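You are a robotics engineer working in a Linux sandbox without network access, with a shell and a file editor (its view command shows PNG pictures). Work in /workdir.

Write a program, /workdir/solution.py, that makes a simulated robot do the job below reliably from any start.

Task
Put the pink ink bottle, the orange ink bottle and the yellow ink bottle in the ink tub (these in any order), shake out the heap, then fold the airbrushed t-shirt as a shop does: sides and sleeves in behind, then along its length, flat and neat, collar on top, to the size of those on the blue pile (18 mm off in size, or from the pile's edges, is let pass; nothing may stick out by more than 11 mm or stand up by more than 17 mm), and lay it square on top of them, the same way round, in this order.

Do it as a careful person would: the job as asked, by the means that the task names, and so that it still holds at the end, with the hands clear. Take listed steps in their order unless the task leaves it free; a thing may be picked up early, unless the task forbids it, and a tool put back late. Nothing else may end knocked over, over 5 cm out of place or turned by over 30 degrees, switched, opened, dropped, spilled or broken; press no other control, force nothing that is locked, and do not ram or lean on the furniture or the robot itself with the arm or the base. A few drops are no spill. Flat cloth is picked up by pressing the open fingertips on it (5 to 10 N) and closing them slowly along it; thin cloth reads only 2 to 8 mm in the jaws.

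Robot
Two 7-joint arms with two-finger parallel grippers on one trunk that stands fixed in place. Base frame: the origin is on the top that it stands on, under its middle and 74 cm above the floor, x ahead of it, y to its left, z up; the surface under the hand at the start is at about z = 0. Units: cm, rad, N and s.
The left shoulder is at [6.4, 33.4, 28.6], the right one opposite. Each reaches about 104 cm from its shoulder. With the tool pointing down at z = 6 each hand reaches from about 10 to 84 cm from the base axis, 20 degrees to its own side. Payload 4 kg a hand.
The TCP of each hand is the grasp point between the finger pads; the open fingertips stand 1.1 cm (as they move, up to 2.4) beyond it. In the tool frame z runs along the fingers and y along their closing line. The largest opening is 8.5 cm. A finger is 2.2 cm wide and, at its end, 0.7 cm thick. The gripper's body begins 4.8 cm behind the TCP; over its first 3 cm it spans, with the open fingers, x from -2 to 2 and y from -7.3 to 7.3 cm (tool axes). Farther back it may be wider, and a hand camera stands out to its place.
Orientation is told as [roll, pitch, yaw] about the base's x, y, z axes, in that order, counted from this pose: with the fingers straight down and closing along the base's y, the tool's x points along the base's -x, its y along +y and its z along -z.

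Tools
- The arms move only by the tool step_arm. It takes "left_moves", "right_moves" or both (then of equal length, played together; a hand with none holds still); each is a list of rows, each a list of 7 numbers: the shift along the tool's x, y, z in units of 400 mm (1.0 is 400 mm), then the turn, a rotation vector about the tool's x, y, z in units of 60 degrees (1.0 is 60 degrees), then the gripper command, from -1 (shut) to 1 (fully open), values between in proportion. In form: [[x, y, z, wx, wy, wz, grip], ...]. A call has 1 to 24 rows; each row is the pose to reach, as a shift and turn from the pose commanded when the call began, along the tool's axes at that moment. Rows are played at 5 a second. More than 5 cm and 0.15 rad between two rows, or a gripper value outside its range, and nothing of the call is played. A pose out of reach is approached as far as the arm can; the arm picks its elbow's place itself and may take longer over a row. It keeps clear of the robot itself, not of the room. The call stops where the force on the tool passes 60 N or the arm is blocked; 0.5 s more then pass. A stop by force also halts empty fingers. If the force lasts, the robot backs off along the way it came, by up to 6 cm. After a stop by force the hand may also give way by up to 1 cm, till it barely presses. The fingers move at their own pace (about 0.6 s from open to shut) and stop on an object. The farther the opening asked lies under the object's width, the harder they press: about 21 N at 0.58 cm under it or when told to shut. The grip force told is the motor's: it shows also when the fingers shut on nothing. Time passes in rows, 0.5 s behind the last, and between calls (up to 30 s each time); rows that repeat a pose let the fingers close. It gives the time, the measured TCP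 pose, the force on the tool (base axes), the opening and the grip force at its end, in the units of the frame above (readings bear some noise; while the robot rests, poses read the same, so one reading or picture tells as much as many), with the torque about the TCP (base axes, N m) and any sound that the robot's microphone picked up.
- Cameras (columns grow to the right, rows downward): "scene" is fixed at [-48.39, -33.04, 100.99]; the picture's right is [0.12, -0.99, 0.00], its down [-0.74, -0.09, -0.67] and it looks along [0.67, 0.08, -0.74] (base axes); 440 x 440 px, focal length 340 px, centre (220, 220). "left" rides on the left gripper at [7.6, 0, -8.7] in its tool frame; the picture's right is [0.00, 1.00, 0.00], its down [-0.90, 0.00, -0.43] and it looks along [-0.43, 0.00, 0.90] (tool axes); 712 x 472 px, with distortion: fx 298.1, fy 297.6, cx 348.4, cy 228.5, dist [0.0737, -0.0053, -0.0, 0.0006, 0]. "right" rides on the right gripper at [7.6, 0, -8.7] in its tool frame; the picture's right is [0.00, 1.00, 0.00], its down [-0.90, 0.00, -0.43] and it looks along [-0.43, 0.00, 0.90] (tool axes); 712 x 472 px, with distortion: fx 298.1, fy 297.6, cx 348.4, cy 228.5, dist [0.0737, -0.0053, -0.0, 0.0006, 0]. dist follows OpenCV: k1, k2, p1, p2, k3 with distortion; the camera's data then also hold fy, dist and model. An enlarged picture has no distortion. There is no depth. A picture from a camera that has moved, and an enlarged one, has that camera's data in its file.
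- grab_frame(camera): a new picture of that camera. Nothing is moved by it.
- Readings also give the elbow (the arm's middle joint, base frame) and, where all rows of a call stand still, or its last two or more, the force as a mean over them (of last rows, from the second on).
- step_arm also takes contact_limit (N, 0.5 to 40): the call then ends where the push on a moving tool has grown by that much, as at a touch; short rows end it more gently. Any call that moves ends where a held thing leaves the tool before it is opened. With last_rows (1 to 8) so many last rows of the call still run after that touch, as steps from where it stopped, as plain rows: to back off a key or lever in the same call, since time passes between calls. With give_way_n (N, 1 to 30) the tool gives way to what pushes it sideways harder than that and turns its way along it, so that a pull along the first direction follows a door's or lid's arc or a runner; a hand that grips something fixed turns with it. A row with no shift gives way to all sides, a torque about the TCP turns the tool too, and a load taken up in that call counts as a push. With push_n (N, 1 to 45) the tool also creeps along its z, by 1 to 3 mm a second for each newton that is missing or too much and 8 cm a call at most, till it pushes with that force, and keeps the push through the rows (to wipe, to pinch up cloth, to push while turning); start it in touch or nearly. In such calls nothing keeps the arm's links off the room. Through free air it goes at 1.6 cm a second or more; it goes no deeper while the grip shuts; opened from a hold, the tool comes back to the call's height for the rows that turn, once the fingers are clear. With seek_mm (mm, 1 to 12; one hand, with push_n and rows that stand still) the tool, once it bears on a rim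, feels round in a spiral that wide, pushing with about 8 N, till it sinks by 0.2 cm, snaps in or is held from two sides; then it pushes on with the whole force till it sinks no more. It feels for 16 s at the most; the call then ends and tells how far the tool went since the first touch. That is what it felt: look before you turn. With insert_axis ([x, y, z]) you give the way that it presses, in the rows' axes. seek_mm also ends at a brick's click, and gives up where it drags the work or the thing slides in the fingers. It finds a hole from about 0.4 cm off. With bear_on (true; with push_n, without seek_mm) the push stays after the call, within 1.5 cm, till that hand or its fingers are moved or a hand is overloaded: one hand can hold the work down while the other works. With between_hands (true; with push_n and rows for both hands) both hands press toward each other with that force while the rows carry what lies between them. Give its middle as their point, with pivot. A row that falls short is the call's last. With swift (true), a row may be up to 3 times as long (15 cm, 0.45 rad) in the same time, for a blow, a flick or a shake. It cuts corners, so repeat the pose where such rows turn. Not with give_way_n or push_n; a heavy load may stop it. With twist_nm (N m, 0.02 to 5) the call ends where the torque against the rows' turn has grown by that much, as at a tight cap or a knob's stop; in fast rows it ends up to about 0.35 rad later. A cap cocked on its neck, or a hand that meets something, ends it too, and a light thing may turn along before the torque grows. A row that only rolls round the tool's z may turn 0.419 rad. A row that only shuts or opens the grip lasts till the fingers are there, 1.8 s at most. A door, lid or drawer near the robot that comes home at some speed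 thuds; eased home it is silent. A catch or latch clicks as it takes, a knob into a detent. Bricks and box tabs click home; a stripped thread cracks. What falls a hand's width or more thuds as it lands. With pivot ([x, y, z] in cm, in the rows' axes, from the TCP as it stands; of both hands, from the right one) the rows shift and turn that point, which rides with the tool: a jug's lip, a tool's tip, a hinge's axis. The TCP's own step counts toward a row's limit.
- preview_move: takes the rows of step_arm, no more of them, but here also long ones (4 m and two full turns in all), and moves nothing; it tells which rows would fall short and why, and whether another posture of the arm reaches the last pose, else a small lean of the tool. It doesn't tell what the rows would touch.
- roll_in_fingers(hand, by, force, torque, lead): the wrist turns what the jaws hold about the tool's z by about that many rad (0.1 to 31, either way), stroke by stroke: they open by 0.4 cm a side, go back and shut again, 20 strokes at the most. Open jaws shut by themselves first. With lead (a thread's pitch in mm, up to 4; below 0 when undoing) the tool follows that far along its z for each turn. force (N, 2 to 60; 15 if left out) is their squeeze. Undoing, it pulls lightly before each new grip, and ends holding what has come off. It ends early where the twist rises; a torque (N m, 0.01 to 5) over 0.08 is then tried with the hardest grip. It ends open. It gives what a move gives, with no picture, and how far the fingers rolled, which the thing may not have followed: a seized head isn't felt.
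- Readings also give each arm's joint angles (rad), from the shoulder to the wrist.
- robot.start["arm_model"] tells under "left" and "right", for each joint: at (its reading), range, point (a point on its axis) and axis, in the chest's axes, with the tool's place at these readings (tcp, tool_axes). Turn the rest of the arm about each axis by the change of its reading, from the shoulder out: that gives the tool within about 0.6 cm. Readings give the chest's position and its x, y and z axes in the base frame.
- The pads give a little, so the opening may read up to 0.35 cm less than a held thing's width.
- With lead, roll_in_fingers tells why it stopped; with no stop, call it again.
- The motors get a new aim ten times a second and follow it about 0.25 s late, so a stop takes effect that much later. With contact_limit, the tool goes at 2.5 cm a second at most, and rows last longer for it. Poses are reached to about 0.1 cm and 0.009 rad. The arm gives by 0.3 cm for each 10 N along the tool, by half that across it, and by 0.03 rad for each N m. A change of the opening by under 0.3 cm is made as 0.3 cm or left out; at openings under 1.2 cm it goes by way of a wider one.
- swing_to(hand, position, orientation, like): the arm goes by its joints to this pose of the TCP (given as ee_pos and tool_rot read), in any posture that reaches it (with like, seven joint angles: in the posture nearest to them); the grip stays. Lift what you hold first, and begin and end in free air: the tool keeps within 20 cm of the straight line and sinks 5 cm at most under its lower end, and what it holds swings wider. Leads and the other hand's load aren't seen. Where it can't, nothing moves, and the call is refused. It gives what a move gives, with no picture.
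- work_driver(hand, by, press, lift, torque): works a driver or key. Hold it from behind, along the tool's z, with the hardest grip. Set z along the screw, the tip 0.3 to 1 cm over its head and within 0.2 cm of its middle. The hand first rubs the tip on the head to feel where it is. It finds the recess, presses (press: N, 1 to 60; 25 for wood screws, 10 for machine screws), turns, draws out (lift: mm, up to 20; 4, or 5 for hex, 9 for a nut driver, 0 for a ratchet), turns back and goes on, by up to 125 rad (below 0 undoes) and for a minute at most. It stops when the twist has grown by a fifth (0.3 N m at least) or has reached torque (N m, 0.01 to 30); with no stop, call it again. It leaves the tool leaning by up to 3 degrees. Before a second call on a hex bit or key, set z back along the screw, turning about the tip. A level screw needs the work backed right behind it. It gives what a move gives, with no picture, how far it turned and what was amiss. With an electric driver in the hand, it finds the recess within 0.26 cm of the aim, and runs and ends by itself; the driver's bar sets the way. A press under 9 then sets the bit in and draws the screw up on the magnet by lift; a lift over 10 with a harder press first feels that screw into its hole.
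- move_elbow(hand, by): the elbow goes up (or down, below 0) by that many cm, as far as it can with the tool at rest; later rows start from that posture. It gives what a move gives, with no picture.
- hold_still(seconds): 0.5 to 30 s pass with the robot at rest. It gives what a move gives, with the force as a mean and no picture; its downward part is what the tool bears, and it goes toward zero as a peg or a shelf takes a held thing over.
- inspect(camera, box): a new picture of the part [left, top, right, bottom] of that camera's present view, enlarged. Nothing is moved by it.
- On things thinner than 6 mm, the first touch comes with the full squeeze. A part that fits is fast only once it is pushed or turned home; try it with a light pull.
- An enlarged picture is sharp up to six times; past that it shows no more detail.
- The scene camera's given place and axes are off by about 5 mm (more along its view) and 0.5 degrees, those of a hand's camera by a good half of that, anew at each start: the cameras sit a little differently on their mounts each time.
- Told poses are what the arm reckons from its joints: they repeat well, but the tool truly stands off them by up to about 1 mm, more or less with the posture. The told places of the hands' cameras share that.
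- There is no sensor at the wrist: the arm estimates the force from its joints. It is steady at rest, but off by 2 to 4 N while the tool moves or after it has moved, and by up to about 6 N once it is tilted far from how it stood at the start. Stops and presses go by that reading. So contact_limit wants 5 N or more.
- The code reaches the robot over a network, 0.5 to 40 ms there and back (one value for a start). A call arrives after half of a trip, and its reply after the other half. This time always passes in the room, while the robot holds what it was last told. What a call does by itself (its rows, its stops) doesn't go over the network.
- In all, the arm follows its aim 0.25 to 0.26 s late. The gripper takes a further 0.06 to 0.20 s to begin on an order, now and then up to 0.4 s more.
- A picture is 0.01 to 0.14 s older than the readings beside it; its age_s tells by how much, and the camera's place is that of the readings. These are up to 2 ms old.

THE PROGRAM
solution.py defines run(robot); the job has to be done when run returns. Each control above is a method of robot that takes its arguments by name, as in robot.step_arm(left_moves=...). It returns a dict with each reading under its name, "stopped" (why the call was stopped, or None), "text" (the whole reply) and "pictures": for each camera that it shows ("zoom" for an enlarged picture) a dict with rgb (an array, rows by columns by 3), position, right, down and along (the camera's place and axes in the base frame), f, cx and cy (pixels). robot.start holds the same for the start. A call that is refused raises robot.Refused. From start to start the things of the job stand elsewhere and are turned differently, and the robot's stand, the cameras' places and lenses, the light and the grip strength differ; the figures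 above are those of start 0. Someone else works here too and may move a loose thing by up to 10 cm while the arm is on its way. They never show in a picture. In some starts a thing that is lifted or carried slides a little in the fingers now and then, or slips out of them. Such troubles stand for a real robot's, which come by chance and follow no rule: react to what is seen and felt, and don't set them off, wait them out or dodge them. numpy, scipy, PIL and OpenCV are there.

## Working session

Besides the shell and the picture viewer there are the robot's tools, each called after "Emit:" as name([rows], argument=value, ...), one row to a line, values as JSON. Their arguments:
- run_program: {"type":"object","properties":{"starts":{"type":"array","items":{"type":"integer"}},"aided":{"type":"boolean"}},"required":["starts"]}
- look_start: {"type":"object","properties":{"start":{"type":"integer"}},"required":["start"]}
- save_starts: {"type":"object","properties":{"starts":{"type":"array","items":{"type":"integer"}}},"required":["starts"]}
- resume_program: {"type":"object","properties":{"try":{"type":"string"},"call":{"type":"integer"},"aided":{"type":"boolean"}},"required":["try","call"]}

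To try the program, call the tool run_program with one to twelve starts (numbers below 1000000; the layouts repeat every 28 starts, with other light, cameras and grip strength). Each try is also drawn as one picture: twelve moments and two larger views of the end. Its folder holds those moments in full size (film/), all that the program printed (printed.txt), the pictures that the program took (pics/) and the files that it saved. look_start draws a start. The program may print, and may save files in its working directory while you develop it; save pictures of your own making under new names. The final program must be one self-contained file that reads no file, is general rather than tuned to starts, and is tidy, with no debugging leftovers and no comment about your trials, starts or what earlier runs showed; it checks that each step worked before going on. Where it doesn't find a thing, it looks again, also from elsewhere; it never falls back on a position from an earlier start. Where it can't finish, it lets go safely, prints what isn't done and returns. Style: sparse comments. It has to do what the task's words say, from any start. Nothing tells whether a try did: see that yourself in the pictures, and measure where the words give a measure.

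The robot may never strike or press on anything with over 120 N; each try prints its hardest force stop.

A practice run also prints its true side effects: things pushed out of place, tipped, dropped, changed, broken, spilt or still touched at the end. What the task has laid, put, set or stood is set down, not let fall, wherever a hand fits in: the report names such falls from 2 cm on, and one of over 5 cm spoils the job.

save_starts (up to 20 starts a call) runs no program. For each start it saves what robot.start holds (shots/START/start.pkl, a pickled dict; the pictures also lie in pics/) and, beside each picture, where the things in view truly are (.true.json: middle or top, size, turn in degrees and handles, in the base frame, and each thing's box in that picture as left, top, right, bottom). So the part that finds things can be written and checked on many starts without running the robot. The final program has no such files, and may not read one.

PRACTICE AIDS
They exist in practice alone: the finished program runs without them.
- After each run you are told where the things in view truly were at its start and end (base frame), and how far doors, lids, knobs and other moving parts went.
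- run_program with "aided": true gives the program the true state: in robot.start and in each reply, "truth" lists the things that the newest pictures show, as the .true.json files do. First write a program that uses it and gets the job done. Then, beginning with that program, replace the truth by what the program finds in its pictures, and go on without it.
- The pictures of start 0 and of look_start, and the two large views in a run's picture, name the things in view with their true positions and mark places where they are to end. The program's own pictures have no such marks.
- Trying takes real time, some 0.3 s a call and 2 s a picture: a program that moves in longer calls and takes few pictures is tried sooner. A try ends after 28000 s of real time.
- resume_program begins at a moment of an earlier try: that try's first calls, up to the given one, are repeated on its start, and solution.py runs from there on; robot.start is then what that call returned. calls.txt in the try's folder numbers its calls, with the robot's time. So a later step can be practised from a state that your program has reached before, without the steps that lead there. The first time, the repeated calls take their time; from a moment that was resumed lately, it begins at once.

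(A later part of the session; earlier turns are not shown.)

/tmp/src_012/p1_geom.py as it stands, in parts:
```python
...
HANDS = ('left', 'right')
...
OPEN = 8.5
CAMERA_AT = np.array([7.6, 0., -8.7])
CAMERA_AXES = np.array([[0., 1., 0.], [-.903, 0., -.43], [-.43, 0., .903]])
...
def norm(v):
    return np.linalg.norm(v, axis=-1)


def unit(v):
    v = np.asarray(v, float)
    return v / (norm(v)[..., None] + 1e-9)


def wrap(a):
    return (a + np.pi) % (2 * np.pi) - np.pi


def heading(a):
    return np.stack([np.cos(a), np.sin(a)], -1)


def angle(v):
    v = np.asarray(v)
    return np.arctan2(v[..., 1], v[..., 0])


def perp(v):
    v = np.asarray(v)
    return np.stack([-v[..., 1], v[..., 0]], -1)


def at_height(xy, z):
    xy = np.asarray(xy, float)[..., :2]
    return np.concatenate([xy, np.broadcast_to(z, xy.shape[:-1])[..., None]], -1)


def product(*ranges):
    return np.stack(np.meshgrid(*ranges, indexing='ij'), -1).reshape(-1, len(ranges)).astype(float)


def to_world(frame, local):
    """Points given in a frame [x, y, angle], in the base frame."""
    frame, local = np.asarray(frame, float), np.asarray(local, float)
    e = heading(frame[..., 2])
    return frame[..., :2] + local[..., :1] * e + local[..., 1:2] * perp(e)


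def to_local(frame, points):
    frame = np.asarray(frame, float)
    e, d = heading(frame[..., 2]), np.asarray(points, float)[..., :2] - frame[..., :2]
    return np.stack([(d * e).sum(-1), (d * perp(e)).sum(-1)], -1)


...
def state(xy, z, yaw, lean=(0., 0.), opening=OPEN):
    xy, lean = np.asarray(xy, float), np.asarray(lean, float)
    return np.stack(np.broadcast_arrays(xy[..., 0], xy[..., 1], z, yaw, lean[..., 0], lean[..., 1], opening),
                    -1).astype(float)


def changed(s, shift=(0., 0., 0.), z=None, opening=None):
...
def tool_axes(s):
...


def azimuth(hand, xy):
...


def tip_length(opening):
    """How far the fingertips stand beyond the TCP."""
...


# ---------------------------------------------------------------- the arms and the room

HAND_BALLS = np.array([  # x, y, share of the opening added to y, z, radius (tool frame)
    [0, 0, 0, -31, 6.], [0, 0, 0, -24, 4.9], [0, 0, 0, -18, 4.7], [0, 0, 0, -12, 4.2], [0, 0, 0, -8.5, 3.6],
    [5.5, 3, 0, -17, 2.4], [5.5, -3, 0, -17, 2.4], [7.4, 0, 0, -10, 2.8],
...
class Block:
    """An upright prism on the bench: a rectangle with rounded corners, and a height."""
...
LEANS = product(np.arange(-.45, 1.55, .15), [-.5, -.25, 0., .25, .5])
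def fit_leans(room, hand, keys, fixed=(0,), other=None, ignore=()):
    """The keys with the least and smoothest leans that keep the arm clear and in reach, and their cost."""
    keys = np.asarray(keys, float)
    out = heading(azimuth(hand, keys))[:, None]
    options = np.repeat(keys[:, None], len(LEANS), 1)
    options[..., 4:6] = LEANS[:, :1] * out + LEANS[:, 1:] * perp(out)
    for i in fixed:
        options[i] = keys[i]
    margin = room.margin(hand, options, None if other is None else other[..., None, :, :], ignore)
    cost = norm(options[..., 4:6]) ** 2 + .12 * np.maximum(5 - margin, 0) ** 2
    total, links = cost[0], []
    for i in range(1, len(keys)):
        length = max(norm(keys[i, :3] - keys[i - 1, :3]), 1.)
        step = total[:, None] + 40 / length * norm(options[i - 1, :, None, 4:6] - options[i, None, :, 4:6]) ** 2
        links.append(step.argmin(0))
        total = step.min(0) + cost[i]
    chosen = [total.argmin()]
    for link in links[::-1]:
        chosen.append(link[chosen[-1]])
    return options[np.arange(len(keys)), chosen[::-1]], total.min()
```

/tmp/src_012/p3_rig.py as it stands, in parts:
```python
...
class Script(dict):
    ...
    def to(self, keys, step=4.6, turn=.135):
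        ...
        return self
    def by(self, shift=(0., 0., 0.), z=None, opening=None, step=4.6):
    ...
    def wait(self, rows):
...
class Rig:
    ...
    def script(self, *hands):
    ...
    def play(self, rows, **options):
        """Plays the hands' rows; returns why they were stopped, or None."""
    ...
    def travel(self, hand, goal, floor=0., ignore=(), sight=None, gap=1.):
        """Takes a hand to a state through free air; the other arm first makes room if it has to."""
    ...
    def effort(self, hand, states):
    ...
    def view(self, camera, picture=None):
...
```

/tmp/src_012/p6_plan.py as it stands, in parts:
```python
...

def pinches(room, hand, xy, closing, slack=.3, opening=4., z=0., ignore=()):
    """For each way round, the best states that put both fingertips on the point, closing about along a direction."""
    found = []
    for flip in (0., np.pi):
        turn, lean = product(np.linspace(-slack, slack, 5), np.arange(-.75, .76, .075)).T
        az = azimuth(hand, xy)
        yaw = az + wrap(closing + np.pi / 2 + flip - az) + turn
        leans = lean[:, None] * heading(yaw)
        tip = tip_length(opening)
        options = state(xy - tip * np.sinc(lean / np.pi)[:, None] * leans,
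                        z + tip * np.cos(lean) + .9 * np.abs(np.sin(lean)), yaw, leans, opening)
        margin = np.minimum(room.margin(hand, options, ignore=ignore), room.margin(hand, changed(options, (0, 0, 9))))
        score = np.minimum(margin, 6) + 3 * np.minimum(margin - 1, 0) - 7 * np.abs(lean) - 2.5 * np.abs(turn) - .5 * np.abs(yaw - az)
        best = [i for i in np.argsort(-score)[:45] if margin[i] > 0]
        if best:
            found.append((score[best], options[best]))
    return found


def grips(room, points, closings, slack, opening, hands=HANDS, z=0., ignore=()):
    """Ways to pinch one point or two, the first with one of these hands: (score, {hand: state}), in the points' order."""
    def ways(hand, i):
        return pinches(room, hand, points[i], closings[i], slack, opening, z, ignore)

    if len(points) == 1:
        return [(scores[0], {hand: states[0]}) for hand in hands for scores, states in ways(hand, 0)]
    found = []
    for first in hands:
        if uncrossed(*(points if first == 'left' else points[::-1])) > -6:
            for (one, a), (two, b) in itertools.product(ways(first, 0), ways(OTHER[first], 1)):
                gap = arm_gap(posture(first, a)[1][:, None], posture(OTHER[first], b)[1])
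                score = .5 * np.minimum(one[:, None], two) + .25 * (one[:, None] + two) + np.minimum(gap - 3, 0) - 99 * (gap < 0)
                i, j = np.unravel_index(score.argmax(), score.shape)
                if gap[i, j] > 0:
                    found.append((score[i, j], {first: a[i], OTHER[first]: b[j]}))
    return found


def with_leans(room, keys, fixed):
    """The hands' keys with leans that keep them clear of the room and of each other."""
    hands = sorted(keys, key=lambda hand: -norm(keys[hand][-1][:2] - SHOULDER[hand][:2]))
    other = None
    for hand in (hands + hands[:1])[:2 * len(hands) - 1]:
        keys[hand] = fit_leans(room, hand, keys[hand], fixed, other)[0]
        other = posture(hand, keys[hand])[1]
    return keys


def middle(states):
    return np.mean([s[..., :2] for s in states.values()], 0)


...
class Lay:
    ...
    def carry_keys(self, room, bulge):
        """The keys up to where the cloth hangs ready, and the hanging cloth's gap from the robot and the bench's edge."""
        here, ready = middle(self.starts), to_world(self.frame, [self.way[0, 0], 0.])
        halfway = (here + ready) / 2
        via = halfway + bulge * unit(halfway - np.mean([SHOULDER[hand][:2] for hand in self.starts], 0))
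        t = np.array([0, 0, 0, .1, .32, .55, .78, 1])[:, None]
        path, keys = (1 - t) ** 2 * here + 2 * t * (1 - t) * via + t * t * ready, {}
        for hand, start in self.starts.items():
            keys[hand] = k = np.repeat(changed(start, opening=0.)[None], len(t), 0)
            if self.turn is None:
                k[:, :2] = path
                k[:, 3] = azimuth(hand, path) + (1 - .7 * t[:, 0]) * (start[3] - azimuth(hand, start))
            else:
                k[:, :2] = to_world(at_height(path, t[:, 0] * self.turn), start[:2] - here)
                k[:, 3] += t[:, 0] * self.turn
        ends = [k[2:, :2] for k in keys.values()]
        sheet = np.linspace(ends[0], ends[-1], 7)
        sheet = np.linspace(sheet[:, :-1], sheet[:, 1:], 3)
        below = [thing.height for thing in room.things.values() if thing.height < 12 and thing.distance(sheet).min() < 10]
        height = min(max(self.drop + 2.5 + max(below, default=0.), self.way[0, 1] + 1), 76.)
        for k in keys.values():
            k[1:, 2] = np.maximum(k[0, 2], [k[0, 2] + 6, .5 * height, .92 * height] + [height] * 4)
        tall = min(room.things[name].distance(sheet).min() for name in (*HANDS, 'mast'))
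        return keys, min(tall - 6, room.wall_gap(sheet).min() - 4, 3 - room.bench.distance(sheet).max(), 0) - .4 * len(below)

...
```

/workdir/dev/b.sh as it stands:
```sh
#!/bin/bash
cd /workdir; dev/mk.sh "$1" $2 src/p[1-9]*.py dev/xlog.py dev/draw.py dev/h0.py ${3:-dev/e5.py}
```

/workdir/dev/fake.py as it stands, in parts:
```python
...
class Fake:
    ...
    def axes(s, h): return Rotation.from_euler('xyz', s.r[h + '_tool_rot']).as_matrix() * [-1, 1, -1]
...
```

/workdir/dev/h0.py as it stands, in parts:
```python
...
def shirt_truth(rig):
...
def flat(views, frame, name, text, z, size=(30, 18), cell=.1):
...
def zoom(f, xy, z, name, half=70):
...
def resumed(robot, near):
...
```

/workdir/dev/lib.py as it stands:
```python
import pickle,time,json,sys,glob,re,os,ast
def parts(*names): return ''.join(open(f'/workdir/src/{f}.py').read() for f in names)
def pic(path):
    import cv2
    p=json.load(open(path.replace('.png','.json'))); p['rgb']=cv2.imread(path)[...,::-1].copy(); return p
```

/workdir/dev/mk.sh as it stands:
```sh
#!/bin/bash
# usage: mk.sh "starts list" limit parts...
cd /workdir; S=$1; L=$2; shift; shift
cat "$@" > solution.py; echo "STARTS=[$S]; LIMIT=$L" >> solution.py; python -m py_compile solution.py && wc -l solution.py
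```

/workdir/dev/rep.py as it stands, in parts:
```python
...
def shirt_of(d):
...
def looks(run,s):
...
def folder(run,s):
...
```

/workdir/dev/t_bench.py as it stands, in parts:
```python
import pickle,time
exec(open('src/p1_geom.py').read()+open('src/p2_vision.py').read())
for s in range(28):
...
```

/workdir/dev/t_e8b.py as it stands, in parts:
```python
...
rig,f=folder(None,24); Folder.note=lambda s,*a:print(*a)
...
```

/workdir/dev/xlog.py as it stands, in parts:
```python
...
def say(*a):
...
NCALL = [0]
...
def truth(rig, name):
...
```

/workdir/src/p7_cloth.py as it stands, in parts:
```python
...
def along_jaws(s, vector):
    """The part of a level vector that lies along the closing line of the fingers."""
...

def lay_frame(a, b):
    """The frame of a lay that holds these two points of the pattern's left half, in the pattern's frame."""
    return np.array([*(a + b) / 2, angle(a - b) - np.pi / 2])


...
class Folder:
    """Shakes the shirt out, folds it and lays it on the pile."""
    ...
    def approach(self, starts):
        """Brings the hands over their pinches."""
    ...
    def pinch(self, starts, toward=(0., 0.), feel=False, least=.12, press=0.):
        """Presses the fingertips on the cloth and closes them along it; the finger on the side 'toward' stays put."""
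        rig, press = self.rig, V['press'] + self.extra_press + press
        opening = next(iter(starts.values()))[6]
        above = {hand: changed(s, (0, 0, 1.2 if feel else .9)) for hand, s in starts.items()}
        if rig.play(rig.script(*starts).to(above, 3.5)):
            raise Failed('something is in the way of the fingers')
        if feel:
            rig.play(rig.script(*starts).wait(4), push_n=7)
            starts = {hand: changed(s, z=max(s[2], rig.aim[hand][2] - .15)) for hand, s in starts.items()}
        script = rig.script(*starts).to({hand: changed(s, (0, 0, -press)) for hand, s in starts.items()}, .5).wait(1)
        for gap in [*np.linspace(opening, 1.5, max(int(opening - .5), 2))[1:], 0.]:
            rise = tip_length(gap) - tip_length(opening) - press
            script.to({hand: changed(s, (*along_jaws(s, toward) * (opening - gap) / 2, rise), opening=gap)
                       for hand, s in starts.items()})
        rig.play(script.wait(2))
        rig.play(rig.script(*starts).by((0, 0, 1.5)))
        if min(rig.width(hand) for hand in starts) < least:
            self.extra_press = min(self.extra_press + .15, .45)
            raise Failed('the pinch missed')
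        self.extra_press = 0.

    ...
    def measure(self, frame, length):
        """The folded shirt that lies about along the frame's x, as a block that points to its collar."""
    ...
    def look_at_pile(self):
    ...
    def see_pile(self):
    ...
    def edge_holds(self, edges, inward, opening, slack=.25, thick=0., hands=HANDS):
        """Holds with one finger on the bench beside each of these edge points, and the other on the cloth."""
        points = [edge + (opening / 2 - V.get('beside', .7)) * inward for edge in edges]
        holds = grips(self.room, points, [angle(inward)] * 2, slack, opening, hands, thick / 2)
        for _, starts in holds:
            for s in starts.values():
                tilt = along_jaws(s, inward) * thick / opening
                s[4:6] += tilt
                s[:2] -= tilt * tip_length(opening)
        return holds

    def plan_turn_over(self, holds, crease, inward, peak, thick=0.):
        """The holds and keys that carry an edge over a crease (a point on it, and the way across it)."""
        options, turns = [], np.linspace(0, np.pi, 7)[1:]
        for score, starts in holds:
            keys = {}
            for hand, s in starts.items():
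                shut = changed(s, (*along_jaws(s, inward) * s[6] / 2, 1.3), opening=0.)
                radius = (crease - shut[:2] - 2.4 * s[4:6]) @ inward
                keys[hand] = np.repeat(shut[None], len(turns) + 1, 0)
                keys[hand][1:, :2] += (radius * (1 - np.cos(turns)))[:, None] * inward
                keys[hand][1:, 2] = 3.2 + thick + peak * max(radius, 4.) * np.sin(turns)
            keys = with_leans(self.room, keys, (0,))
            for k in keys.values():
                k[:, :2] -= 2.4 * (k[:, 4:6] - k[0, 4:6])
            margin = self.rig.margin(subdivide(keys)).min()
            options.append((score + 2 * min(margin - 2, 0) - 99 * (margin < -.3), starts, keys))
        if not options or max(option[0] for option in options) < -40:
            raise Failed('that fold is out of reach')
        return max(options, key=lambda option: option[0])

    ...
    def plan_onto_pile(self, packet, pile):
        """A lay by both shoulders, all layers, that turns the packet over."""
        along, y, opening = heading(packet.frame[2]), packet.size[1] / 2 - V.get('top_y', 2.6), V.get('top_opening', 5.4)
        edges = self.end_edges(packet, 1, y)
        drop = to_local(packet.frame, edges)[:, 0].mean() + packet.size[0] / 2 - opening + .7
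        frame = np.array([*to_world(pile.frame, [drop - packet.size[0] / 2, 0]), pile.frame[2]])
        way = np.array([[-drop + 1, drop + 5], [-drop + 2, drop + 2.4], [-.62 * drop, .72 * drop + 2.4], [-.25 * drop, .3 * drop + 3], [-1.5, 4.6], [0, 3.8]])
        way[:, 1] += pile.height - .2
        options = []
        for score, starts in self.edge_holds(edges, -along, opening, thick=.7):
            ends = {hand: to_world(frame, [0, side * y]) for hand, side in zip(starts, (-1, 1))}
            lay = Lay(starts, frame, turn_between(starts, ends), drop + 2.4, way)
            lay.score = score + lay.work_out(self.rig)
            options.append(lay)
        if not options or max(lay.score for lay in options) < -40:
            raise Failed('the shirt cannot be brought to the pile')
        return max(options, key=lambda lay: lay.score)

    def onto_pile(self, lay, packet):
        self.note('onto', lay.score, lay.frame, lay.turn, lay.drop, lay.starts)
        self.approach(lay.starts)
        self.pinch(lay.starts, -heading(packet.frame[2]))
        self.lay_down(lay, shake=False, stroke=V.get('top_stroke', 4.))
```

```bash
cd /workdir; python3 - <<'E'
s=open('src/p6_plan.py').read()
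old=s[s.index("def pinches("):s.index("def with_leans")]
new='''def pinches(room, hand, xy, closing, slack, opening, step, ignore):
    """For each way round, the best states that put both fingertips on the point, closing about along a direction.

    The finger that lies ahead in that direction stands higher by the step."""
    found = []
    for flip in (0., np.pi):
        turn, lean = product(np.linspace(-slack, slack, 5), np.arange(-.75, .76, .075)).T
        az = azimuth(hand, xy)
        yaw = az + wrap(closing + np.pi / 2 + flip - az) + turn
        leans = lean[:, None] * heading(yaw) + step / opening * heading(closing + turn)
        tip = tip_length(opening)
        options = state(xy - tip * np.sinc(lean / np.pi)[:, None] * leans,
                        step / 2 + tip * np.cos(lean) + .9 * np.abs(np.sin(lean)), yaw, leans, opening)
        margin = np.minimum(room.margin(hand, options, ignore=ignore), room.margin(hand, changed(options, (0, 0, 9))))
        score = np.minimum(margin, 6) + 3 * np.minimum(margin - 1, 0) - 7 * np.abs(lean) - 2.5 * np.abs(turn) - .5 * np.abs(yaw - az)
        best = [i for i in np.argsort(-score)[:45] if margin[i] > 0]
        if best:
            found.append((score[best], options[best]))
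    return found


def grips(room, points, closings, slack, opening, hands=HANDS, step=0., ignore=()):
    """Ways to pinch one point or two, the first with one of these hands: (score, {hand: state}), in the points' order."""
    def ways(hand, i):
        return pinches(room, hand, points[i], closings[i], slack, opening, step, ignore)

'''+old[old.index("    if len(points) == 1:"):]
open('src/p6_plan.py','w').write(s.replace(old,new))
s=open('src/p7_cloth.py').read()
old=s[s.index("        holds = grips(self.room, points, [angle(inward)] * 2"):s.index("    def plan_turn_over")]
s=s.replace(old,"        return grips(self.room, points, [angle(inward)] * 2, slack, opening, hands, thick)\n\n")
open('src/p7_cloth.py','w').write(s)
E
cat >> dev/h0.py <<'E'
def stereo(f, frame, z, name, size=(16, 16)):
    rig = f.rig; best = None
    for hand in HANDS:
        az = azimuth(hand, frame[:2]); out, roll, up = product(np.arange(0, .9, .1), np.arange(-1.2, 1.3, .3), [24, 28, 32]).T
        s = state(np.zeros((len(out), 2)), 0., az + roll, out[:, None] * heading(az)); axes = tool_axes(s)
        look = axes @ unit(CAMERA_AXES[2] - .3 * CAMERA_AXES[1]); s[:, :3] = at_height(frame[:2], z) - up[:, None] * look - axes @ CAMERA_AT
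        side = np.pad(4.5 * axes[:, :, 1], ((0, 0), (0, 4))); m = np.min([rig.room.margin(hand, s + k * side) for k in (-1, 1)], 0)
        sc = np.minimum(m, 3) - 6 * (1 + look[:, 2]) - .1 * up - 9 * (s[:, 2] < z + 8) - .01 * rig.effort(hand, s); i = sc.argmax()
        if best is None or sc[i] > best[0]: best = sc[i], hand, s[i], side[i]
    _, hand, s, side = best; rig.travel(hand, s - side, sight=at_height(to_world(frame, 10 * product([-1, 0, 1], [-1, 0, 1])), z + 8)); views = []
    for k in (-1, 0, 1):
        if k > -1: rig.play(rig.script(hand).to({hand: s + k * side}).wait(1))
        views.append(rig.view(hand))
    t = shirt_truth(rig) or {}; flat([views[1], views[0], views[2]], frame, name, f"top {t.get('top_z')}", z, size)
def placed(f, pile):
    rig = f.rig; stereo(f, pile.frame, 6., 'end'); t = shirt_truth(rig) or {}
    say('## PLACED', NCALL[0], 'top', t.get('top_z'), 'corners', to_local(pile.frame, t['corners']).ravel(), 'own', to_local(pile.frame, t['own_corners'] + [t['neck']]).ravel(), [c[2] for c in t['own_corners'] + [t['neck']]], t['centre'][2], [(x['centre'], x['yaw']) for x in truth(rig, 'folded t-shirt')], pile.frame, pile.size)
    flat([f.look_at_pile()], pile.frame, 'far', '', 5., (18, 18)); zoom(f, pile.xy, 5., 'side', 55)
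E
cat > dev/e9.py <<'E'
def _hang2(self):
    a = self.rig.aim; zoom(self, middle(a), max(a['left'][2], a['right'][2]) - 10, 'hang', 70)
Folder.hanging = _hang2
def run(robot):
    try:
        frame = np.array([45.93, -.48, .58]); f = resumed(robot, to_world(frame, product([-5, 28], [-14, 14])))
        packet = f.measure(frame, 24.); stereo(f, packet.frame, 2., 'f3')
        pile = f.see_pile(); f.room.things['pile'] = Block(pile.frame, pile.size - 2, pile.height)
        f.onto_pile(f.plan_onto_pile(packet, pile), packet); placed(f, pile)
    except Exception as e:
        say(traceback.format_exc()); print('error', repr(e)[:150])
E
sed -i '/^for h in HANDS/,+1d; s/^along=/pile.size-=2; along=/; /^_m=/,/^rig.margin=m/d' dev/t_e8b.py; python3 dev/t_e8b.py 2>&1 | tail; dev/b.sh "24" 3000 dev/e9.py; cat >> dev/t_e8b.py <<'E'
exec(open('/workdir/dev/h0.py').read().split('def stereo')[1].join(['def stereo','']).split('def placed')[0].split("    _, hand, s, side = best")[0]+"    print(best)\n")
stereo(f,packet.frame,2.,''); stereo(f,pile.frame,6.,'')
E
python3 dev/t_e8b.py 2>&1 | tail -2
```

```text
measured [56.2  6.6  0.5] [24.5 23.6] taper -0.9035294117647248 out 0.22934064002334686
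[66.  34.5  2.5] [24.4 21.6]
[array([62.7, 20.4]), array([70.1,  4. ])]
Traceback (most recent call last):
  File "/workdir/dev/t_e8b.py", line 12, in <module>
    f.plan_onto_pile(packet,pile)
    ~~~~~~~~~~~~~~~~^^^^^^^^^^^^^
  File "<string>", line 2034, in plan_onto_pile
rep.Failed: the shirt cannot be brought to the pile
2160 solution.py
  File "<string>", line 2034, in plan_onto_pile
rep.Failed: the shirt cannot be brought to the pile
```

```bash
cd /workdir; sed -i 's/pile.size-=2; along=/rig.room.things["pile"]=Block(pile.frame,pile.size-8,4.3); V["top_y"]=3.2; along=/' dev/t_e8b.py; sed -i 's/pile.size - 2, pile.height)/pile.size - 8, pile.height); V["top_y"] = 3.2/' dev/e9.py; python3 dev/t_e8b.py 2>&1 | tail;  dev/b.sh "24" 3000 dev/e9.py
```

```text
measured [56.2  6.6  0.5] [24.5 23.6] taper -0.9035294117647248 out 0.22934064002334686
[66.  34.5  2.5] [24.4 21.6]
[array([62.7, 20.4]), array([70.1,  4. ])]
Traceback (most recent call last):
  File "/workdir/dev/t_e8b.py", line 12, in <module>
    f.plan_onto_pile(packet,pile)
    ~~~~~~~~~~~~~~~~^^^^^^^^^^^^^
  File "<string>", line 2034, in plan_onto_pile
rep.Failed: the shirt cannot be brought to the pile
2160 solution.py
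```

```bash
cd /workdir; cat > /tmp/t.py <<'E'
exec(open('/workdir/dev/t_e8b.py').read().split('for sc,st')[0])
for h in HANDS:
    for e in edges: print(h,e,[(s[0],o[0]) for s,o in pinches(rig.room,h,e-2*along,packet.frame[2]+np.pi,.25,5.4,.7,())])
E
python3 /tmp/t.py; grep -n "def edge_holds" -A6 src/p7_cloth.py; grep -n "def grips" -A20 src/p6_plan.py
```

```text
measured [56.2  6.6  0.5] [24.5 23.6] taper -0.9035294117647248 out 0.22934064002334686
[66.  34.5  2.5] [24.4 21.6]
[array([62.7, 20.4]), array([70.1,  4. ])]
left [62.7 20.4] [(np.float64(5.2867447138257955), array([61.1, 19.5,  2.3, -1.1, -0.1, -0.1,  5.4])), (np.float64(4.59368362678473), array([61.1, 19.5,  2.3,  1.9, -0.1, -0. ,  5.4]))]
left [70.1  4. ] [(np.float64(4.388451111785106), array([68.4,  3.4,  2.4, -0.9, -0. , -0.2,  5.4])), (np.float64(3.315752561419999), array([68.4,  3.4,  2.4,  2.2, -0. , -0.2,  5.4]))]
right [62.7 20.4] [(np.float64(-5.3607884651795565), array([61.5, 18.2,  2.4, -1.3, -0.3,  0.7,  5.4])), (np.float64(-4.847856330748345), array([61.5, 18.2,  2.4,  1.8, -0.3,  0.7,  5.4]))]
right [70.1  4. ] []
439:    def edge_holds(self, edges, inward, opening, slack=.25, thick=0., hands=HANDS):
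440-        """Holds with one finger on the bench beside each of these edge points, and the other on the cloth."""
441-        points = [edge + (opening / 2 - V.get('beside', .7)) * inward for edge in edges]
442-        return grips(self.room, points, [angle(inward)] * 2, slack, opening, hands, thick)
443-
444-    def plan_turn_over(self, holds, crease, inward, peak, thick=0.):
445-        """The holds and keys that carry an edge over a crease (a point on it, and the way across it)."""
77:def grips(room, points, closings, slack, opening, hands=HANDS, step=0., ignore=()):
78-    """Ways to pinch one point or two, the first with one of these hands: (score, {hand: state}), in the points' order."""
79-    def ways(hand, i):
80-        return pinches(room, hand, points[i], closings[i], slack, opening, step, ignore)
81-
82-    if len(points) == 1:
83-        return [(scores[0], {hand: states[0]}) for hand in hands for scores, states in ways(hand, 0)]
84-    found = []
85-    for first in hands:
86-        if uncrossed(*(points if first == 'left' else points[::-1])) > -6:
87-            for (one, a), (two, b) in itertools.product(ways(first, 0), ways(OTHER[first], 1)):
88-                gap = arm_gap(posture(first, a)[1][:, None], posture(OTHER[first], b)[1])
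89-                score = .5 * np.minimum(one[:, None], two) + .25 * (one[:, None] + two) + np.minimum(gap - 3, 0) - 99 * (gap < 0)
90-                i, j = np.unravel_index(score.argmax(), score.shape)
91-                if gap[i, j] > 0:
92-                    found.append((score[i, j], {first: a[i], OTHER[first]: b[j]}))
93-    return found
94-
95-
96-def with_leans(room, keys, fixed):
97-    """The hands' keys with leans that keep them clear of the room and of each other."""
```

```bash
cd /workdir; sed -i "s/self.edge_holds(edges, -along, opening, thick=.7)/self.edge_holds(edges, -along, opening, V.get('top_slack', .5), .6)/" src/p7_cloth.py; sed -i 's/^for sc,st in.*//' dev/t_e8b.py; sed -i 's/^f.plan_onto_pile(packet,pile)/l=f.plan_onto_pile(packet,pile); print(l.score,l.starts,l.carry,l.descent_keys(rig.room,{h:k[-1] for h,k in l.carry.items()}))/' dev/t_e8b.py; python3 dev/t_e8b.py 2>&1 | tail -40;  dev/b.sh "24" 3000 dev/e9.py
```

```text
measured [56.2  6.6  0.5] [24.5 23.6] taper -0.9035294117647248 out 0.22934064002334686
[66.  34.5  2.5] [24.4 21.6]
[array([62.7, 20.4]), array([70.1,  4. ])]
work -5.634698287193649 -1.022702530817532 False
work -1.9443445211480497 -1.022702530817532 False
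work -5.634698287193649 -1.022702530817532 False
work -1.7499999999999996 -1.022702530817532 False
-0.5177423599629054 {'left': array([61.3, 19.2,  2.3,  2.1, -0.1, -0.1,  5.4]), 'right': array([68.4,  2.2,  2.4,  1.6, -0.1,  0.6,  5.4])} {'left': array([[61.3, 19.2,  2.3,  2.1, -0.1, -0.1,  0. ],
       [61.3, 19.2,  8.3,  2.1, -0.1, -0.1,  0. ],
       [61.3, 19.2, 14.6,  2.1, -0. ,  0. ,  0. ],
       [63.2, 21.2, 26.9,  2. ,  0.1, -0. ,  0. ],
       [67.5, 25.4, 29.2,  1.7,  0.1, -0. ,  0. ],
       [72. , 29.3, 29.2,  1.5,  0.1, -0. ,  0. ],
       [76.4, 32.6, 29.2,  1.3,  0.3, -0. ,  0. ],
       [80.5, 35.4, 29.2,  1. ,  0.4,  0. ,  0. ]]), 'right': array([[68.4,  2.2,  2.4,  1.6, -0.1,  0.6,  0. ],
       [68.4,  2.2,  8.4,  1.6, -0.1,  0.6,  0. ],
       [68.4,  2.2, 14.6,  1.6,  0. ,  0.6,  0. ],
       [68.5,  3.6, 26.9,  1.5,  0.3,  0.4,  0. ],
       [68.8,  7. , 29.2,  1.2,  0.2,  0.5,  0. ],
       [69. , 11.1, 29.2,  1. ,  0.2,  0.5,  0. ],
       [69.3, 15.7, 29.2,  0.8,  0.3,  0.6,  0. ],
       [69.7, 20.5, 29.2,  0.5,  0.4,  0.7,  0. ]])} {'left': array([[80.5, 35.4, 29.2,  1. ,  0.4,  0. ,  0. ],
       [80.5, 35.4, 28.2,  1. ,  0.4,  0. ,  0. ],
       [79.7, 36. , 25.6,  1. ,  0.4,  0. ,  0. ],
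       [75.4, 39.1, 20.3,  1. ,  0.3,  0. ,  0. ],
       [69.7, 43.2, 12.8,  1. ,  0.1,  0. ,  0. ],
       [67. , 45.1,  8.7,  1. ,  0.1,  0. ,  0. ],
       [65.8, 46. ,  7.9,  1. ,  0.1,  0. ,  0. ]]), 'right': array([[69.7, 20.5, 29.2,  0.5,  0.4,  0.7,  0. ],
       [69.7, 20.5, 28.2,  0.5,  0.4,  0.7,  0. ],
       [68.9, 21. , 25.6,  0.5,  0.4,  0.7,  0. ],
       [64.6, 24.1, 20.3,  0.5,  0.4,  0.4,  0. ],
       [58.9, 28.3, 12.8,  0.5,  0.3,  0.3,  0. ],
       [56.2, 30.2,  8.7,  0.5,  0.3,  0.4,  0. ],
       [55. , 31.1,  7.9,  0.5,  0.3,  0.4,  0. ]])}
(np.float64(0.11184640971575704), 'right', array([56.2,  1.9, 16.8,  1.9,  0.1,  0.1,  8.5]), array([4.3, 1.3, 0.4, 0. , 0. , 0. , 0. ]))
(np.float64(-0.10053658585079628), 'left', array([63.2, 30.8, 20.8,  1.2,  0.1,  0. ,  8.5]), array([ 4.2, -1.5,  0.4,  0. ,  0. ,  0. ,  0. ]))
2160 solution.py
```

```bash
cd /workdir; python3 - <<'E'
s=open('src/p1_geom.py').read()
s=s.replace('''

# ---------------------------------------------------------------- the arms and the room
''','''

def tips_of(s):
    """The place on the bench under the shut fingertips."""
    return s[..., :2] + tip_length(0.) * np.sinc(norm(s[..., 4:6]) / np.pi)[..., None] * s[..., 4:6]


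# ---------------------------------------------------------------- the arms and the room
''')
s=s.replace('''    options[..., 4:6] = LEANS[:, :1] * out + LEANS[:, 1:] * perp(out)
''','''    options[..., 4:6] = LEANS[:, :1] * out + LEANS[:, 1:] * perp(out)
    options[..., :2] += tips_of(keys)[:, None] - tips_of(options)
''')
open('src/p1_geom.py','w').write(s)
s=open('src/p6_plan.py').read()
s=s.replace("return np.mean([s[..., :2] for s in states.values()], 0)","return np.mean([tips_of(s) for s in states.values()], 0)")
open('src/p6_plan.py','w').write(s)
s=open('src/p7_cloth.py').read()
s=s.replace('''            for k in keys.values():
                k[:, :2] -= 2.4 * (k[:, 4:6] - k[0, 4:6])
''','').replace("(crease - shut[:2] - 2.4 * s[4:6]) @ inward","(crease - tips_of(shut)) @ inward")
open('src/p7_cloth.py','w').write(s)
s=open('src/p6_plan.py').read()
s=s.replace('''                k[:, :2] = to_world(at_height(path, t[:, 0] * self.turn), start[:2] - here)
''','''                k[:, :2] += to_world(at_height(path, t[:, 0] * self.turn), tips_of(start) - here) - tips_of(start)
''').replace("                k[:, :2] = path\n","                k[:, :2] += path - here\n")
open('src/p6_plan.py','w').write(s)
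E
python3 dev/t_e8b.py 2>&1 | tail -19;  dev/b.sh "24" 3000 dev/e9.py
```

```text
       [67.8,  3.9, 26.9,  1.5,  0.3,  0.4,  0. ],
       [68.3,  7.1, 29.2,  1.2,  0.2,  0.5,  0. ],
       [68.7, 10.9, 29.2,  1. ,  0.2,  0.5,  0. ],
       [69. , 15.1, 29.2,  0.8,  0.3,  0.6,  0. ],
       [69.7, 19.6, 29.2,  0.5,  0.3,  0.6,  0. ]])} {'left': array([[78.8, 35. , 29.2,  1. ,  0.4,  0. ,  0. ],
       [78.8, 35. , 28.2,  1. ,  0.4,  0. ,  0. ],
       [78. , 35.5, 25.6,  1. ,  0.4,  0. ,  0. ],
       [74.1, 38.6, 20.3,  1. ,  0.3,  0. ,  0. ],
       [68.7, 42.8, 12.8,  1. ,  0.1,  0. ,  0. ],
       [66. , 44.7,  8.7,  1. ,  0.1,  0. ,  0. ],
       [64.8, 45.5,  7.9,  1. ,  0.1,  0. ,  0. ]]), 'right': array([[69.7, 19.6, 29.2,  0.5,  0.3,  0.6,  0. ],
       [69.7, 19.6, 28.2,  0.5,  0.3,  0.6,  0. ],
       [68.9, 20.1, 25.6,  0.5,  0.3,  0.6,  0. ],
       [64.7, 23.2, 20.3,  0.5,  0.3,  0.6,  0. ],
       [58.8, 27.9, 12.8,  0.5,  0.3,  0.3,  0. ],
       [56.2, 29.8,  8.7,  0.5,  0.3,  0.4,  0. ],
       [55. , 30.6,  7.9,  0.5,  0.3,  0.4,  0. ]])}
(np.float64(0.11184640971575704), 'right', array([56.2,  1.9, 16.8,  1.9,  0.1,  0.1,  8.5]), array([4.3, 1.3, 0.4, 0. , 0. , 0. , 0. ]))
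(np.float64(-0.10053658585079628), 'left', array([63.2, 30.8, 20.8,  1.2,  0.1,  0. ,  8.5]), array([ 4.2, -1.5,  0.4,  0. ,  0. ,  0. ,  0. ]))
2164 solution.py
```

Emit:
resume_program(try="013_start24", call=260, aided=true)

```text
start 24: the program ran to its end; ended at 658 s after 35 calls; force stops 0; side effects: none; picture: runs/014_start24/film.png
truly, at the start (base frame, cm): pink ink bottle middle [28.6, -13.3, 5.0], turned 35.0 degrees; ink tub inside top [13.2, -17.6, 0.4], turned 52.0 degrees; orange ink bottle middle [25.0, -8.2, 5.0], turned 24.0 degrees; yellow ink bottle middle [16.5, -1.3, 5.0], turned 59.0 degrees; airbrushed t-shirt middle [42.4, 62.4, 3.2], its own corners (two of the hem, then the upper outer ends) [[43.8, 68.4, 0.2], [41.0, 61.3, 0.1], [32.4, 57.2, 0.8], [35.9, 66.1, 1.3]], the middle of its top edge [31.6, 56.9, 0.4], 19% lying open; folded t-shirt middle [66.2, 34.1, 3.1], turned 56.0 degrees; folded t-shirt middle [64.5, 34.0, 1.0], turned 54.0 degrees
truly, at the end (base frame, cm): pink ink bottle middle [17.4, -16.5, 5.4], turned 23.0 degrees; orange ink bottle middle [11.6, -16.0, 5.4], turned 50.0 degrees; yellow ink bottle middle [13.3, -21.6, 5.4], turned 96.0 degrees; airbrushed t-shirt middle [67.0, 23.9, 3.6], its own corners (two of the hem, then the upper outer ends) [[54.3, 34.4, 5.9], [60.7, 45.5, 5.6], [68.9, 14.1, 0.5], [66.8, 14.4, 1.2]], the middle of its top edge [68.0, 13.8, 0.2], 37% lying open; folded t-shirt middle [66.2, 34.1, 3.1], turned 56.0 degrees; folded t-shirt middle [64.5, 34.0, 1.0], turned 54.0 degrees
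```

```bash
cd /workdir; python3 dev/show.py 014_start24 420; grep -v grab runs/014_start24/log.txt | grep -E "^##|w0\.|w1\.|STOP|flip" | cut -c1-300
```

```text
## LOOK 1 call 3 area 562 score 46 print 3 frame [47.69 -3.76  0.44] {'own_corners': [[68.5, 6.2, 0.7], [63.4, 17.1, 1.4], [59.0, 5.0, 2.4], [59.5, 5.2, 0.6]], 'neck': [66.2, 10.9, 0.2], 'lies_open': 0.29, 'top_z': 3.7, 'size': None}
## R=699 measured [56.25  6.59  0.49] [24.55 23.63] taper -1.1964705882353075 out 0.4001682503125501
## R=724 onto -0.5158864159742371 [60.35 38.6   2.51] -1.032982682406685 21.545902365481577 {'left': array([61.3 , 19.11,  2.29,  2.07, -0.1 , -0.05,  5.4 ]), 'right': array([68.43,  2.14,  2.45,  1.57, -0.11,  0.6 ,  5.4 ])}
[17 t=635.6 R=803] step 10  |l [59.26, 18.03, 3.09] F[0.6, 4.3, 9.8] w0.47 |r [66.26, 2.13, 3.18] F[1.7, -2.7, 5.0] w0.65 
[18 t=636.8 R=825] step 1  |l [58.94, 17.89, 3.98] F[1.9, 2.1, 0.8] w0.43 |r [66.08, 2.13, 4.22] F[1.0, -2.2, 0.5] w0.47 
[19 t=640.9 R=896] step 17  |l [78.7, 34.98, 29.26] F[-0.9, 0.3, -0.4] w0.43 |r [69.39, 19.41, 29.4] F[2.8, -1.8, -0.3] w0.43 
[22 t=643.7 R=946] step 10  |l [64.73, 45.6, 7.9] F[-0.2, 1.6, -0.4] w0.43 |r [54.89, 30.79, 8.11] F[1.5, -2.5, 1.0] w0.43 
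## PLACED 31 top 7.5 corners [-21.17  12.51  10.78 -10.28  11.44  11.07 -20.96  22.85] own [  9.25   6.97  10.68  -5.76 -14.55  14.65 -12.68  15.66 -14.    15.43] [5.9, 5.6, 0.5, 1.2, 0.2] 3.6 [([66.2, 34.1, 3.1], 56.0), ([64.5, 34.0, 1.0], 54.0)] [65.88 34.53  2.51] [23.39 21.23]
```

View /tmp/a.png

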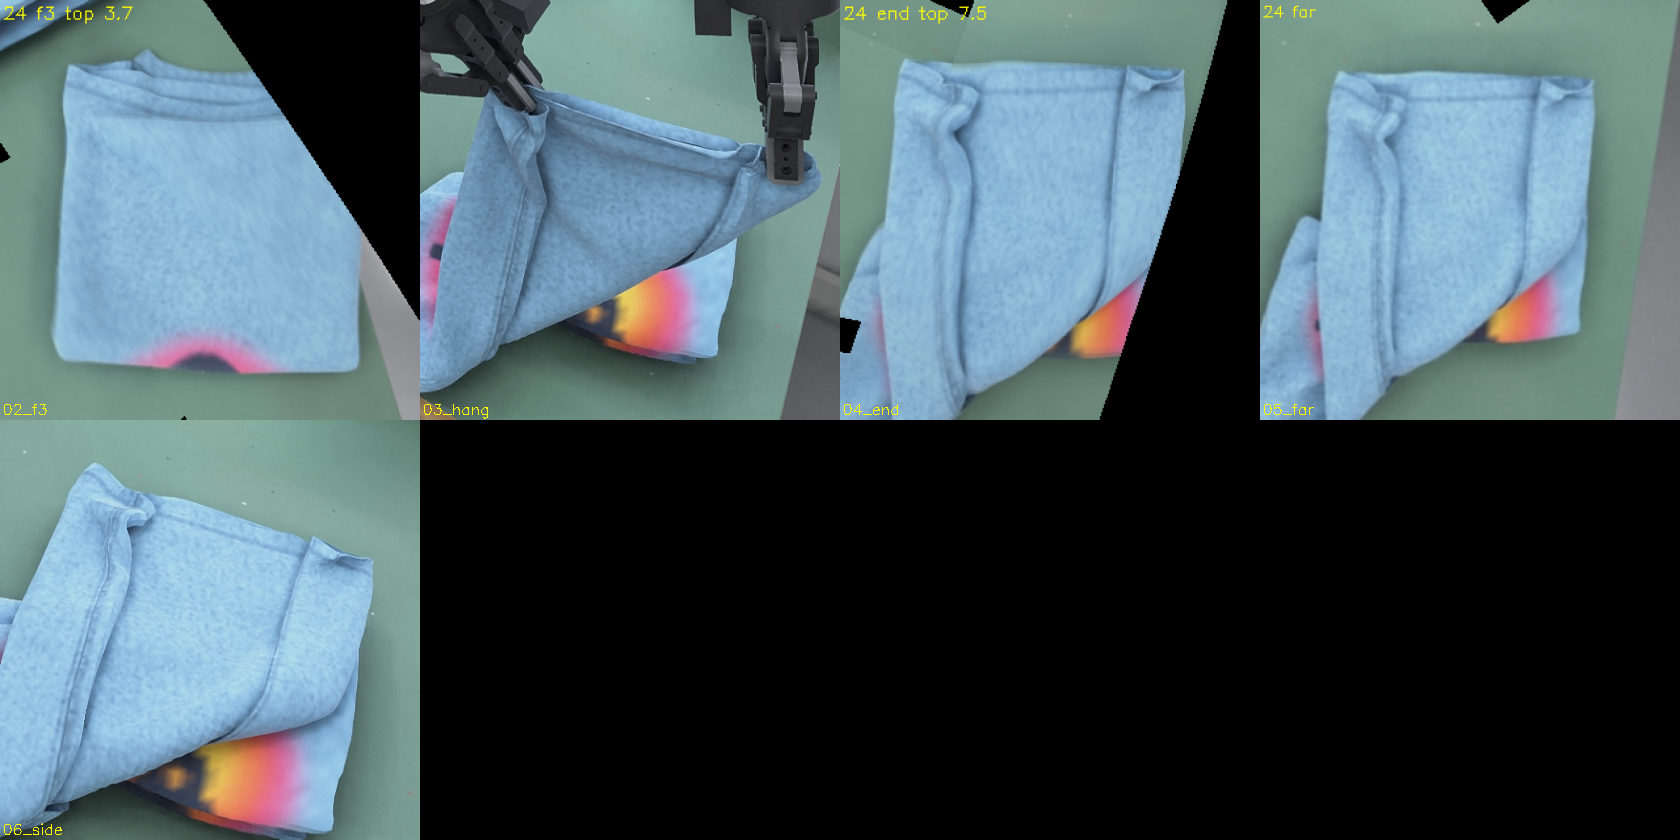

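```bash
cd /workdir; ls runs/014_start24/*.pkl;  python3 dev/stereo.py 014_start24/v02:0; cp /tmp/a.png /tmp/b.png; sed -n 18,30p runs/014_start24/log.txt | cut -c1-200
```

```text
runs/014_start24/v02.pkl
runs/014_start24/v04.pkl
runs/014_start24/v05.pkl
runs/014_start24/x01.pkl
014_start24/v02 3 [array([55.,  7., 26.]), array([57., 11., 26.]), array([53.,  3., 26.])]
[15 t=631.1 R=735] step 11  |r [68.52, 2.11, 11.47] F[2.2, -1.6, -1.2] w5.44 
[16 t=633.0 R=754] step 3  |l [61.34, 19.18, 3.26] F[0.0, 1.1, 0.7] w5.62 |r [68.44, 2.1, 3.5] F[2.4, -0.8, -0.1] w5.44 
[17 t=635.6 R=803] step 10  |l [59.26, 18.03, 3.09] F[0.6, 4.3, 9.8] w0.47 |r [66.26, 2.13, 3.18] F[1.7, -2.7, 5.0] w0.65 
[18 t=636.8 R=825] step 1  |l [58.94, 17.89, 3.98] F[1.9, 2.1, 0.8] w0.43 |r [66.08, 2.13, 4.22] F[1.0, -2.2, 0.5] w0.47 
[19 t=640.9 R=896] step 17  |l [78.7, 34.98, 29.26] F[-0.9, 0.3, -0.4] w0.43 |r [69.39, 19.41, 29.4] F[2.8, -1.8, -0.3] w0.43 
[20 t=640.9 R=898] grab  {'camera': 'scene'} 
[21 t=640.9 R=900] insp  {'camera': 'scene', 'box': [261, 276, 401, 416]} 
[22 t=643.7 R=946] step 10  |l [64.73, 45.6, 7.9] F[-0.2, 1.6, -0.4] w0.43 |r [54.89, 30.79, 8.11] F[1.5, -2.5, 1.0] w0.43 
[23 t=646.8 R=984] step 10  |l [59.58, 49.09, 16.69] F[0.9, 1.6, -1.2] w8.53 |r [50.63, 34.83, 16.78] F[2.7, -2.8, 0.3] w8.53 
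[24 t=649.8 R=988] step 5  |r [38.98, 18.31, 25.96] F[1.1, -3.0, 0.6] w8.53 
[25 t=652.0 R=991] swin  {'hand': 'right'} |r [39.0, 18.34, 25.95] F[1.1, -2.1, -0.6] w8.53 
[26 t=653.5 R=993] step 4  |l [58.6, 35.87, 20.43] F[0.1, 0.9, 0.8] w8.53 
[27 t=653.5 R=994] grab  {'camera': 'left'} 
```

View /tmp/b.png

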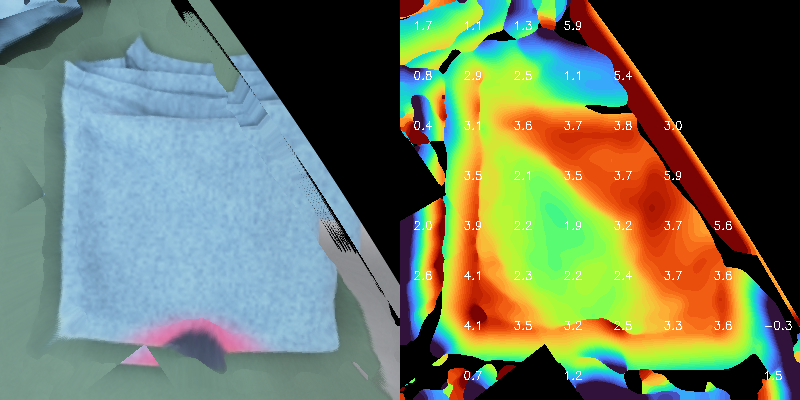

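```bash
cd /workdir
sed -i "s/V.get('top_slack', .5), .6)/V.get('top_slack', .3), V.get('top_step', 1.7))/; s/self.pinch(lay.starts, -heading(packet.frame\[2\]))/self.pinch(lay.starts, -heading(packet.frame[2]), press=V.get('top_press', .3))/" src/p7_cloth.py
python3 - <<'E'
s=open('/workdir/src/p6_plan.py').read()
s=s.replace("step / 2 + tip * np.cos(lean) + .9 * np.abs(np.sin(lean))","step / 2 * (1 + 1.4 / opening) + tip * np.cos(norm(leans)) + .9 * np.abs(np.sin(lean))")
open('/workdir/src/p6_plan.py','w').write(s)
s=open('/workdir/src/p7_cloth.py').read()
old=s[s.index("            rise = tip_length(gap)"):s.index("        rig.play(script.wait(2))")]
new='''            script.to({hand: changed(closed_to(s, gap, toward), (0, 0, -press)) for hand, s in starts.items()})
'''
s=s.replace(old,new).replace('''def lay_frame(a, b):''','''def closed_to(s, gap, toward):
    """The state at another opening, with the lower fingertip at its old height and the one on the side 'toward' in place."""
    axes = tool_axes(s)
    shift = (tip_length(s[6]) - tip_length(gap)) * axes[:, 2]
    shift += np.r_[along_jaws(s, toward), -abs(axes[2, 1])] * (s[6] - gap) / 2
    return changed(s, shift, opening=gap)


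def lay_frame(a, b):''')
s=s.replace("shut = changed(s, (*along_jaws(s, inward) * s[6] / 2, 1.3), opening=0.)","shut = changed(closed_to(s, 0., inward), (0, 0, 1.3))")
s=s.replace("rig.play(rig.script(*starts).by((0, 0, 1.5)))","rig.play(rig.script(*starts).by((0, 0, 1.25 + press)))")
s=s.replace("above = {hand: changed(s, (0, 0, 1.2 if feel else .9))","above = {hand: changed(s, (0, 0, 1.2))")
open('/workdir/src/p7_cloth.py','w').write(s)
E
cat > dev/e9.py <<'E'
def _hang2(self):
    a = self.rig.aim; zoom(self, middle(a), max(a['left'][2], a['right'][2]) - 10, 'hang', 70)
Folder.hanging = _hang2
def run(robot):
    try:
        frame = np.array([45.93, -.48, .58]); f = resumed(robot, to_world(frame, product([-5, 28], [-14, 14]))); rig = f.rig
        packet = f.measure(frame, 24.)
        pile = f.see_pile(); f.room.things['pile'] = Block(pile.frame, pile.size - 8, pile.height)
        xy = to_world(packet.frame, [-8.5, 10.6]); s = max(grips(f.room, [xy], [packet.frame[2]], .01, 3.5, ['left']), key=lambda o: o[0])[1]['left']
        f.approach({'left': s})
        for k in (0, 2, 9.5):
            p = changed(s, k * heading(packet.frame[2]))
            rig.play(rig.script('left').to({'left': [changed(p, (0, 0, 4.5)), changed(p, (0, 0, 1.5))]}).by((0, 0, -1.), step=.5).wait(3))
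            rig.play(rig.script('left').by((0, 0, 4)))
        rig.play(rig.script('left').by((0, 0, 9), opening=OPEN)); stereo(f, packet.frame, 2., 'pressed')
        starts = max(grips(f.room, to_world(packet.frame, [[-5, 7.5], [-5, -7.5]]), [packet.frame[2]] * 2, .5, 7.), key=lambda o: o[0])[1]
        f.approach(starts); rig.play(rig.script(*starts).to({h: changed(s, (0, 0, 2.5)) for h, s in starts.items()}).by((0, 0, -1.6), step=.5).wait(1))
        d = -17 * heading(packet.frame[2] + .25); rig.play(rig.script(*starts).by(d, step=2.)); rig.play(rig.script(*starts).by((0, 0, 9), opening=OPEN))
        frame[:2] += d; f.look(to_world(frame, product([-5, 28], [-14, 14]))); packet = f.measure(frame, 24.); stereo(f, packet.frame, 2., 'dragged')
        f.onto_pile(f.plan_onto_pile(packet, pile), packet); placed(f, pile)
    except Exception as e:
        say(traceback.format_exc()); print('error', repr(e)[:150])
E
cat > /tmp/t.py <<'E'
import sys; sys.path.insert(0,'/workdir/dev')
from rep import *
rig,f=folder(None,24); Folder.note=lambda s,*a:print(*a)
d=list(looks('013',24))[-1]; f.shirt=shirt_of(d); frame=np.array([45.93,-.48,.58])
packet=f.measure(frame,24.); pile=rig.room.things['pile']; rig.room.things["pile"]=Block(pile.frame,pile.size-8,4.3)
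print(grips(f.room, [to_world(packet.frame, [-8.5, 10.6])], [packet.frame[2]], .01, 3.5, ['left']))
print(max(grips(f.room, to_world(packet.frame, [[-5, 7.5], [-5, -7.5]]), [packet.frame[2]] * 2, .5, 7.), key=lambda o: o[0]))
sh=-17*heading(packet.frame[2]+.25); d['outline']+=sh; f.shirt=shirt_of(d); frame[:2]+=sh; packet=f.measure(frame,24.)
l=f.plan_onto_pile(packet,pile); print(l.score,l.starts)
for h,s in l.starts.items(): print(closed_to(s,0,-heading(packet.frame[2])))
E
python3 /tmp/t.py; dev/b.sh "24" 3000 dev/e9.py
```

```text
measured [56.2  6.6  0.5] [24.5 23.6] taper -0.9035294117647248 out 0.22934064002334686
[(np.float64(4.709172632048531), {'left': array([43.7, 11.9,  2.3,  2.1,  0. , -0. ,  3.5])}), (np.float64(5.720031041156565), {'left': array([43.7, 11.9,  2.3, -1.1, -0. ,  0. ,  3.5])})]
(np.float64(4.6194898642965985), {'left': array([48.2, 10.8,  1.6,  2.1,  0. , -0. ,  7. ]), 'right': array([55.5, -2.5,  1.7, -1.1, -0. ,  0.1,  7. ])})
measured [43.8 -5.   0.5] [24.5 23.6] taper -0.9035294117647108 out 0.22934064002335752
3.213354424424746 {'left': array([48.8,  8.5,  3. , -0.8, -0.2, -0.2,  5.4]), 'right': array([56.6, -8.5,  3. , -1.1, -0.3, -0.2,  5.4])}
[47.1  6.7  2.5 -0.8 -0.2 -0.2  0. ]
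[54.3 -9.7  2.5 -1.1 -0.3 -0.2  0. ]
2181 solution.py
```

Emit:
resume_program(try="013_start24", call=260, aided=true)

```text
start 24: the program ran to its end; ended at 708 s after 63 calls; force stops 0; side effects: none; picture: runs/015_start24/film.png
truly, at the start (base frame, cm): pink ink bottle middle [28.6, -13.3, 5.0], turned 35.0 degrees; ink tub inside top [13.2, -17.6, 0.4], turned 52.0 degrees; orange ink bottle middle [25.0, -8.2, 5.0], turned 24.0 degrees; yellow ink bottle middle [16.5, -1.3, 5.0], turned 59.0 degrees; airbrushed t-shirt middle [42.4, 62.4, 3.2], its own corners (two of the hem, then the upper outer ends) [[43.8, 68.4, 0.2], [41.0, 61.3, 0.1], [32.4, 57.2, 0.8], [35.9, 66.1, 1.3]], the middle of its top edge [31.6, 56.9, 0.4], 19% lying open; folded t-shirt middle [66.2, 34.1, 3.1], turned 56.0 degrees; folded t-shirt middle [64.5, 34.0, 1.0], turned 54.0 degrees
truly, at the end (base frame, cm): pink ink bottle middle [17.4, -16.5, 5.4], turned 23.0 degrees; ink tub inside top [13.2, -17.6, 0.4], turned 52.0 degrees; orange ink bottle middle [11.6, -16.0, 5.4], turned 50.0 degrees; yellow ink bottle middle [13.3, -21.6, 5.4], turned 96.0 degrees; airbrushed t-shirt middle [66.4, 34.0, 5.5], its own corners (two of the hem, then the upper outer ends) [[53.0, 36.4, 6.1], [61.3, 44.8, 6.1], [65.9, 32.2, 4.9], [65.9, 33.8, 5.9]], the middle of its top edge [58.3, 39.2, 4.8], 28% lying open; folded t-shirt middle [66.2, 34.1, 3.1], turned 56.0 degrees; folded t-shirt middle [64.5, 34.0, 1.0], turned 54.0 degrees
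```

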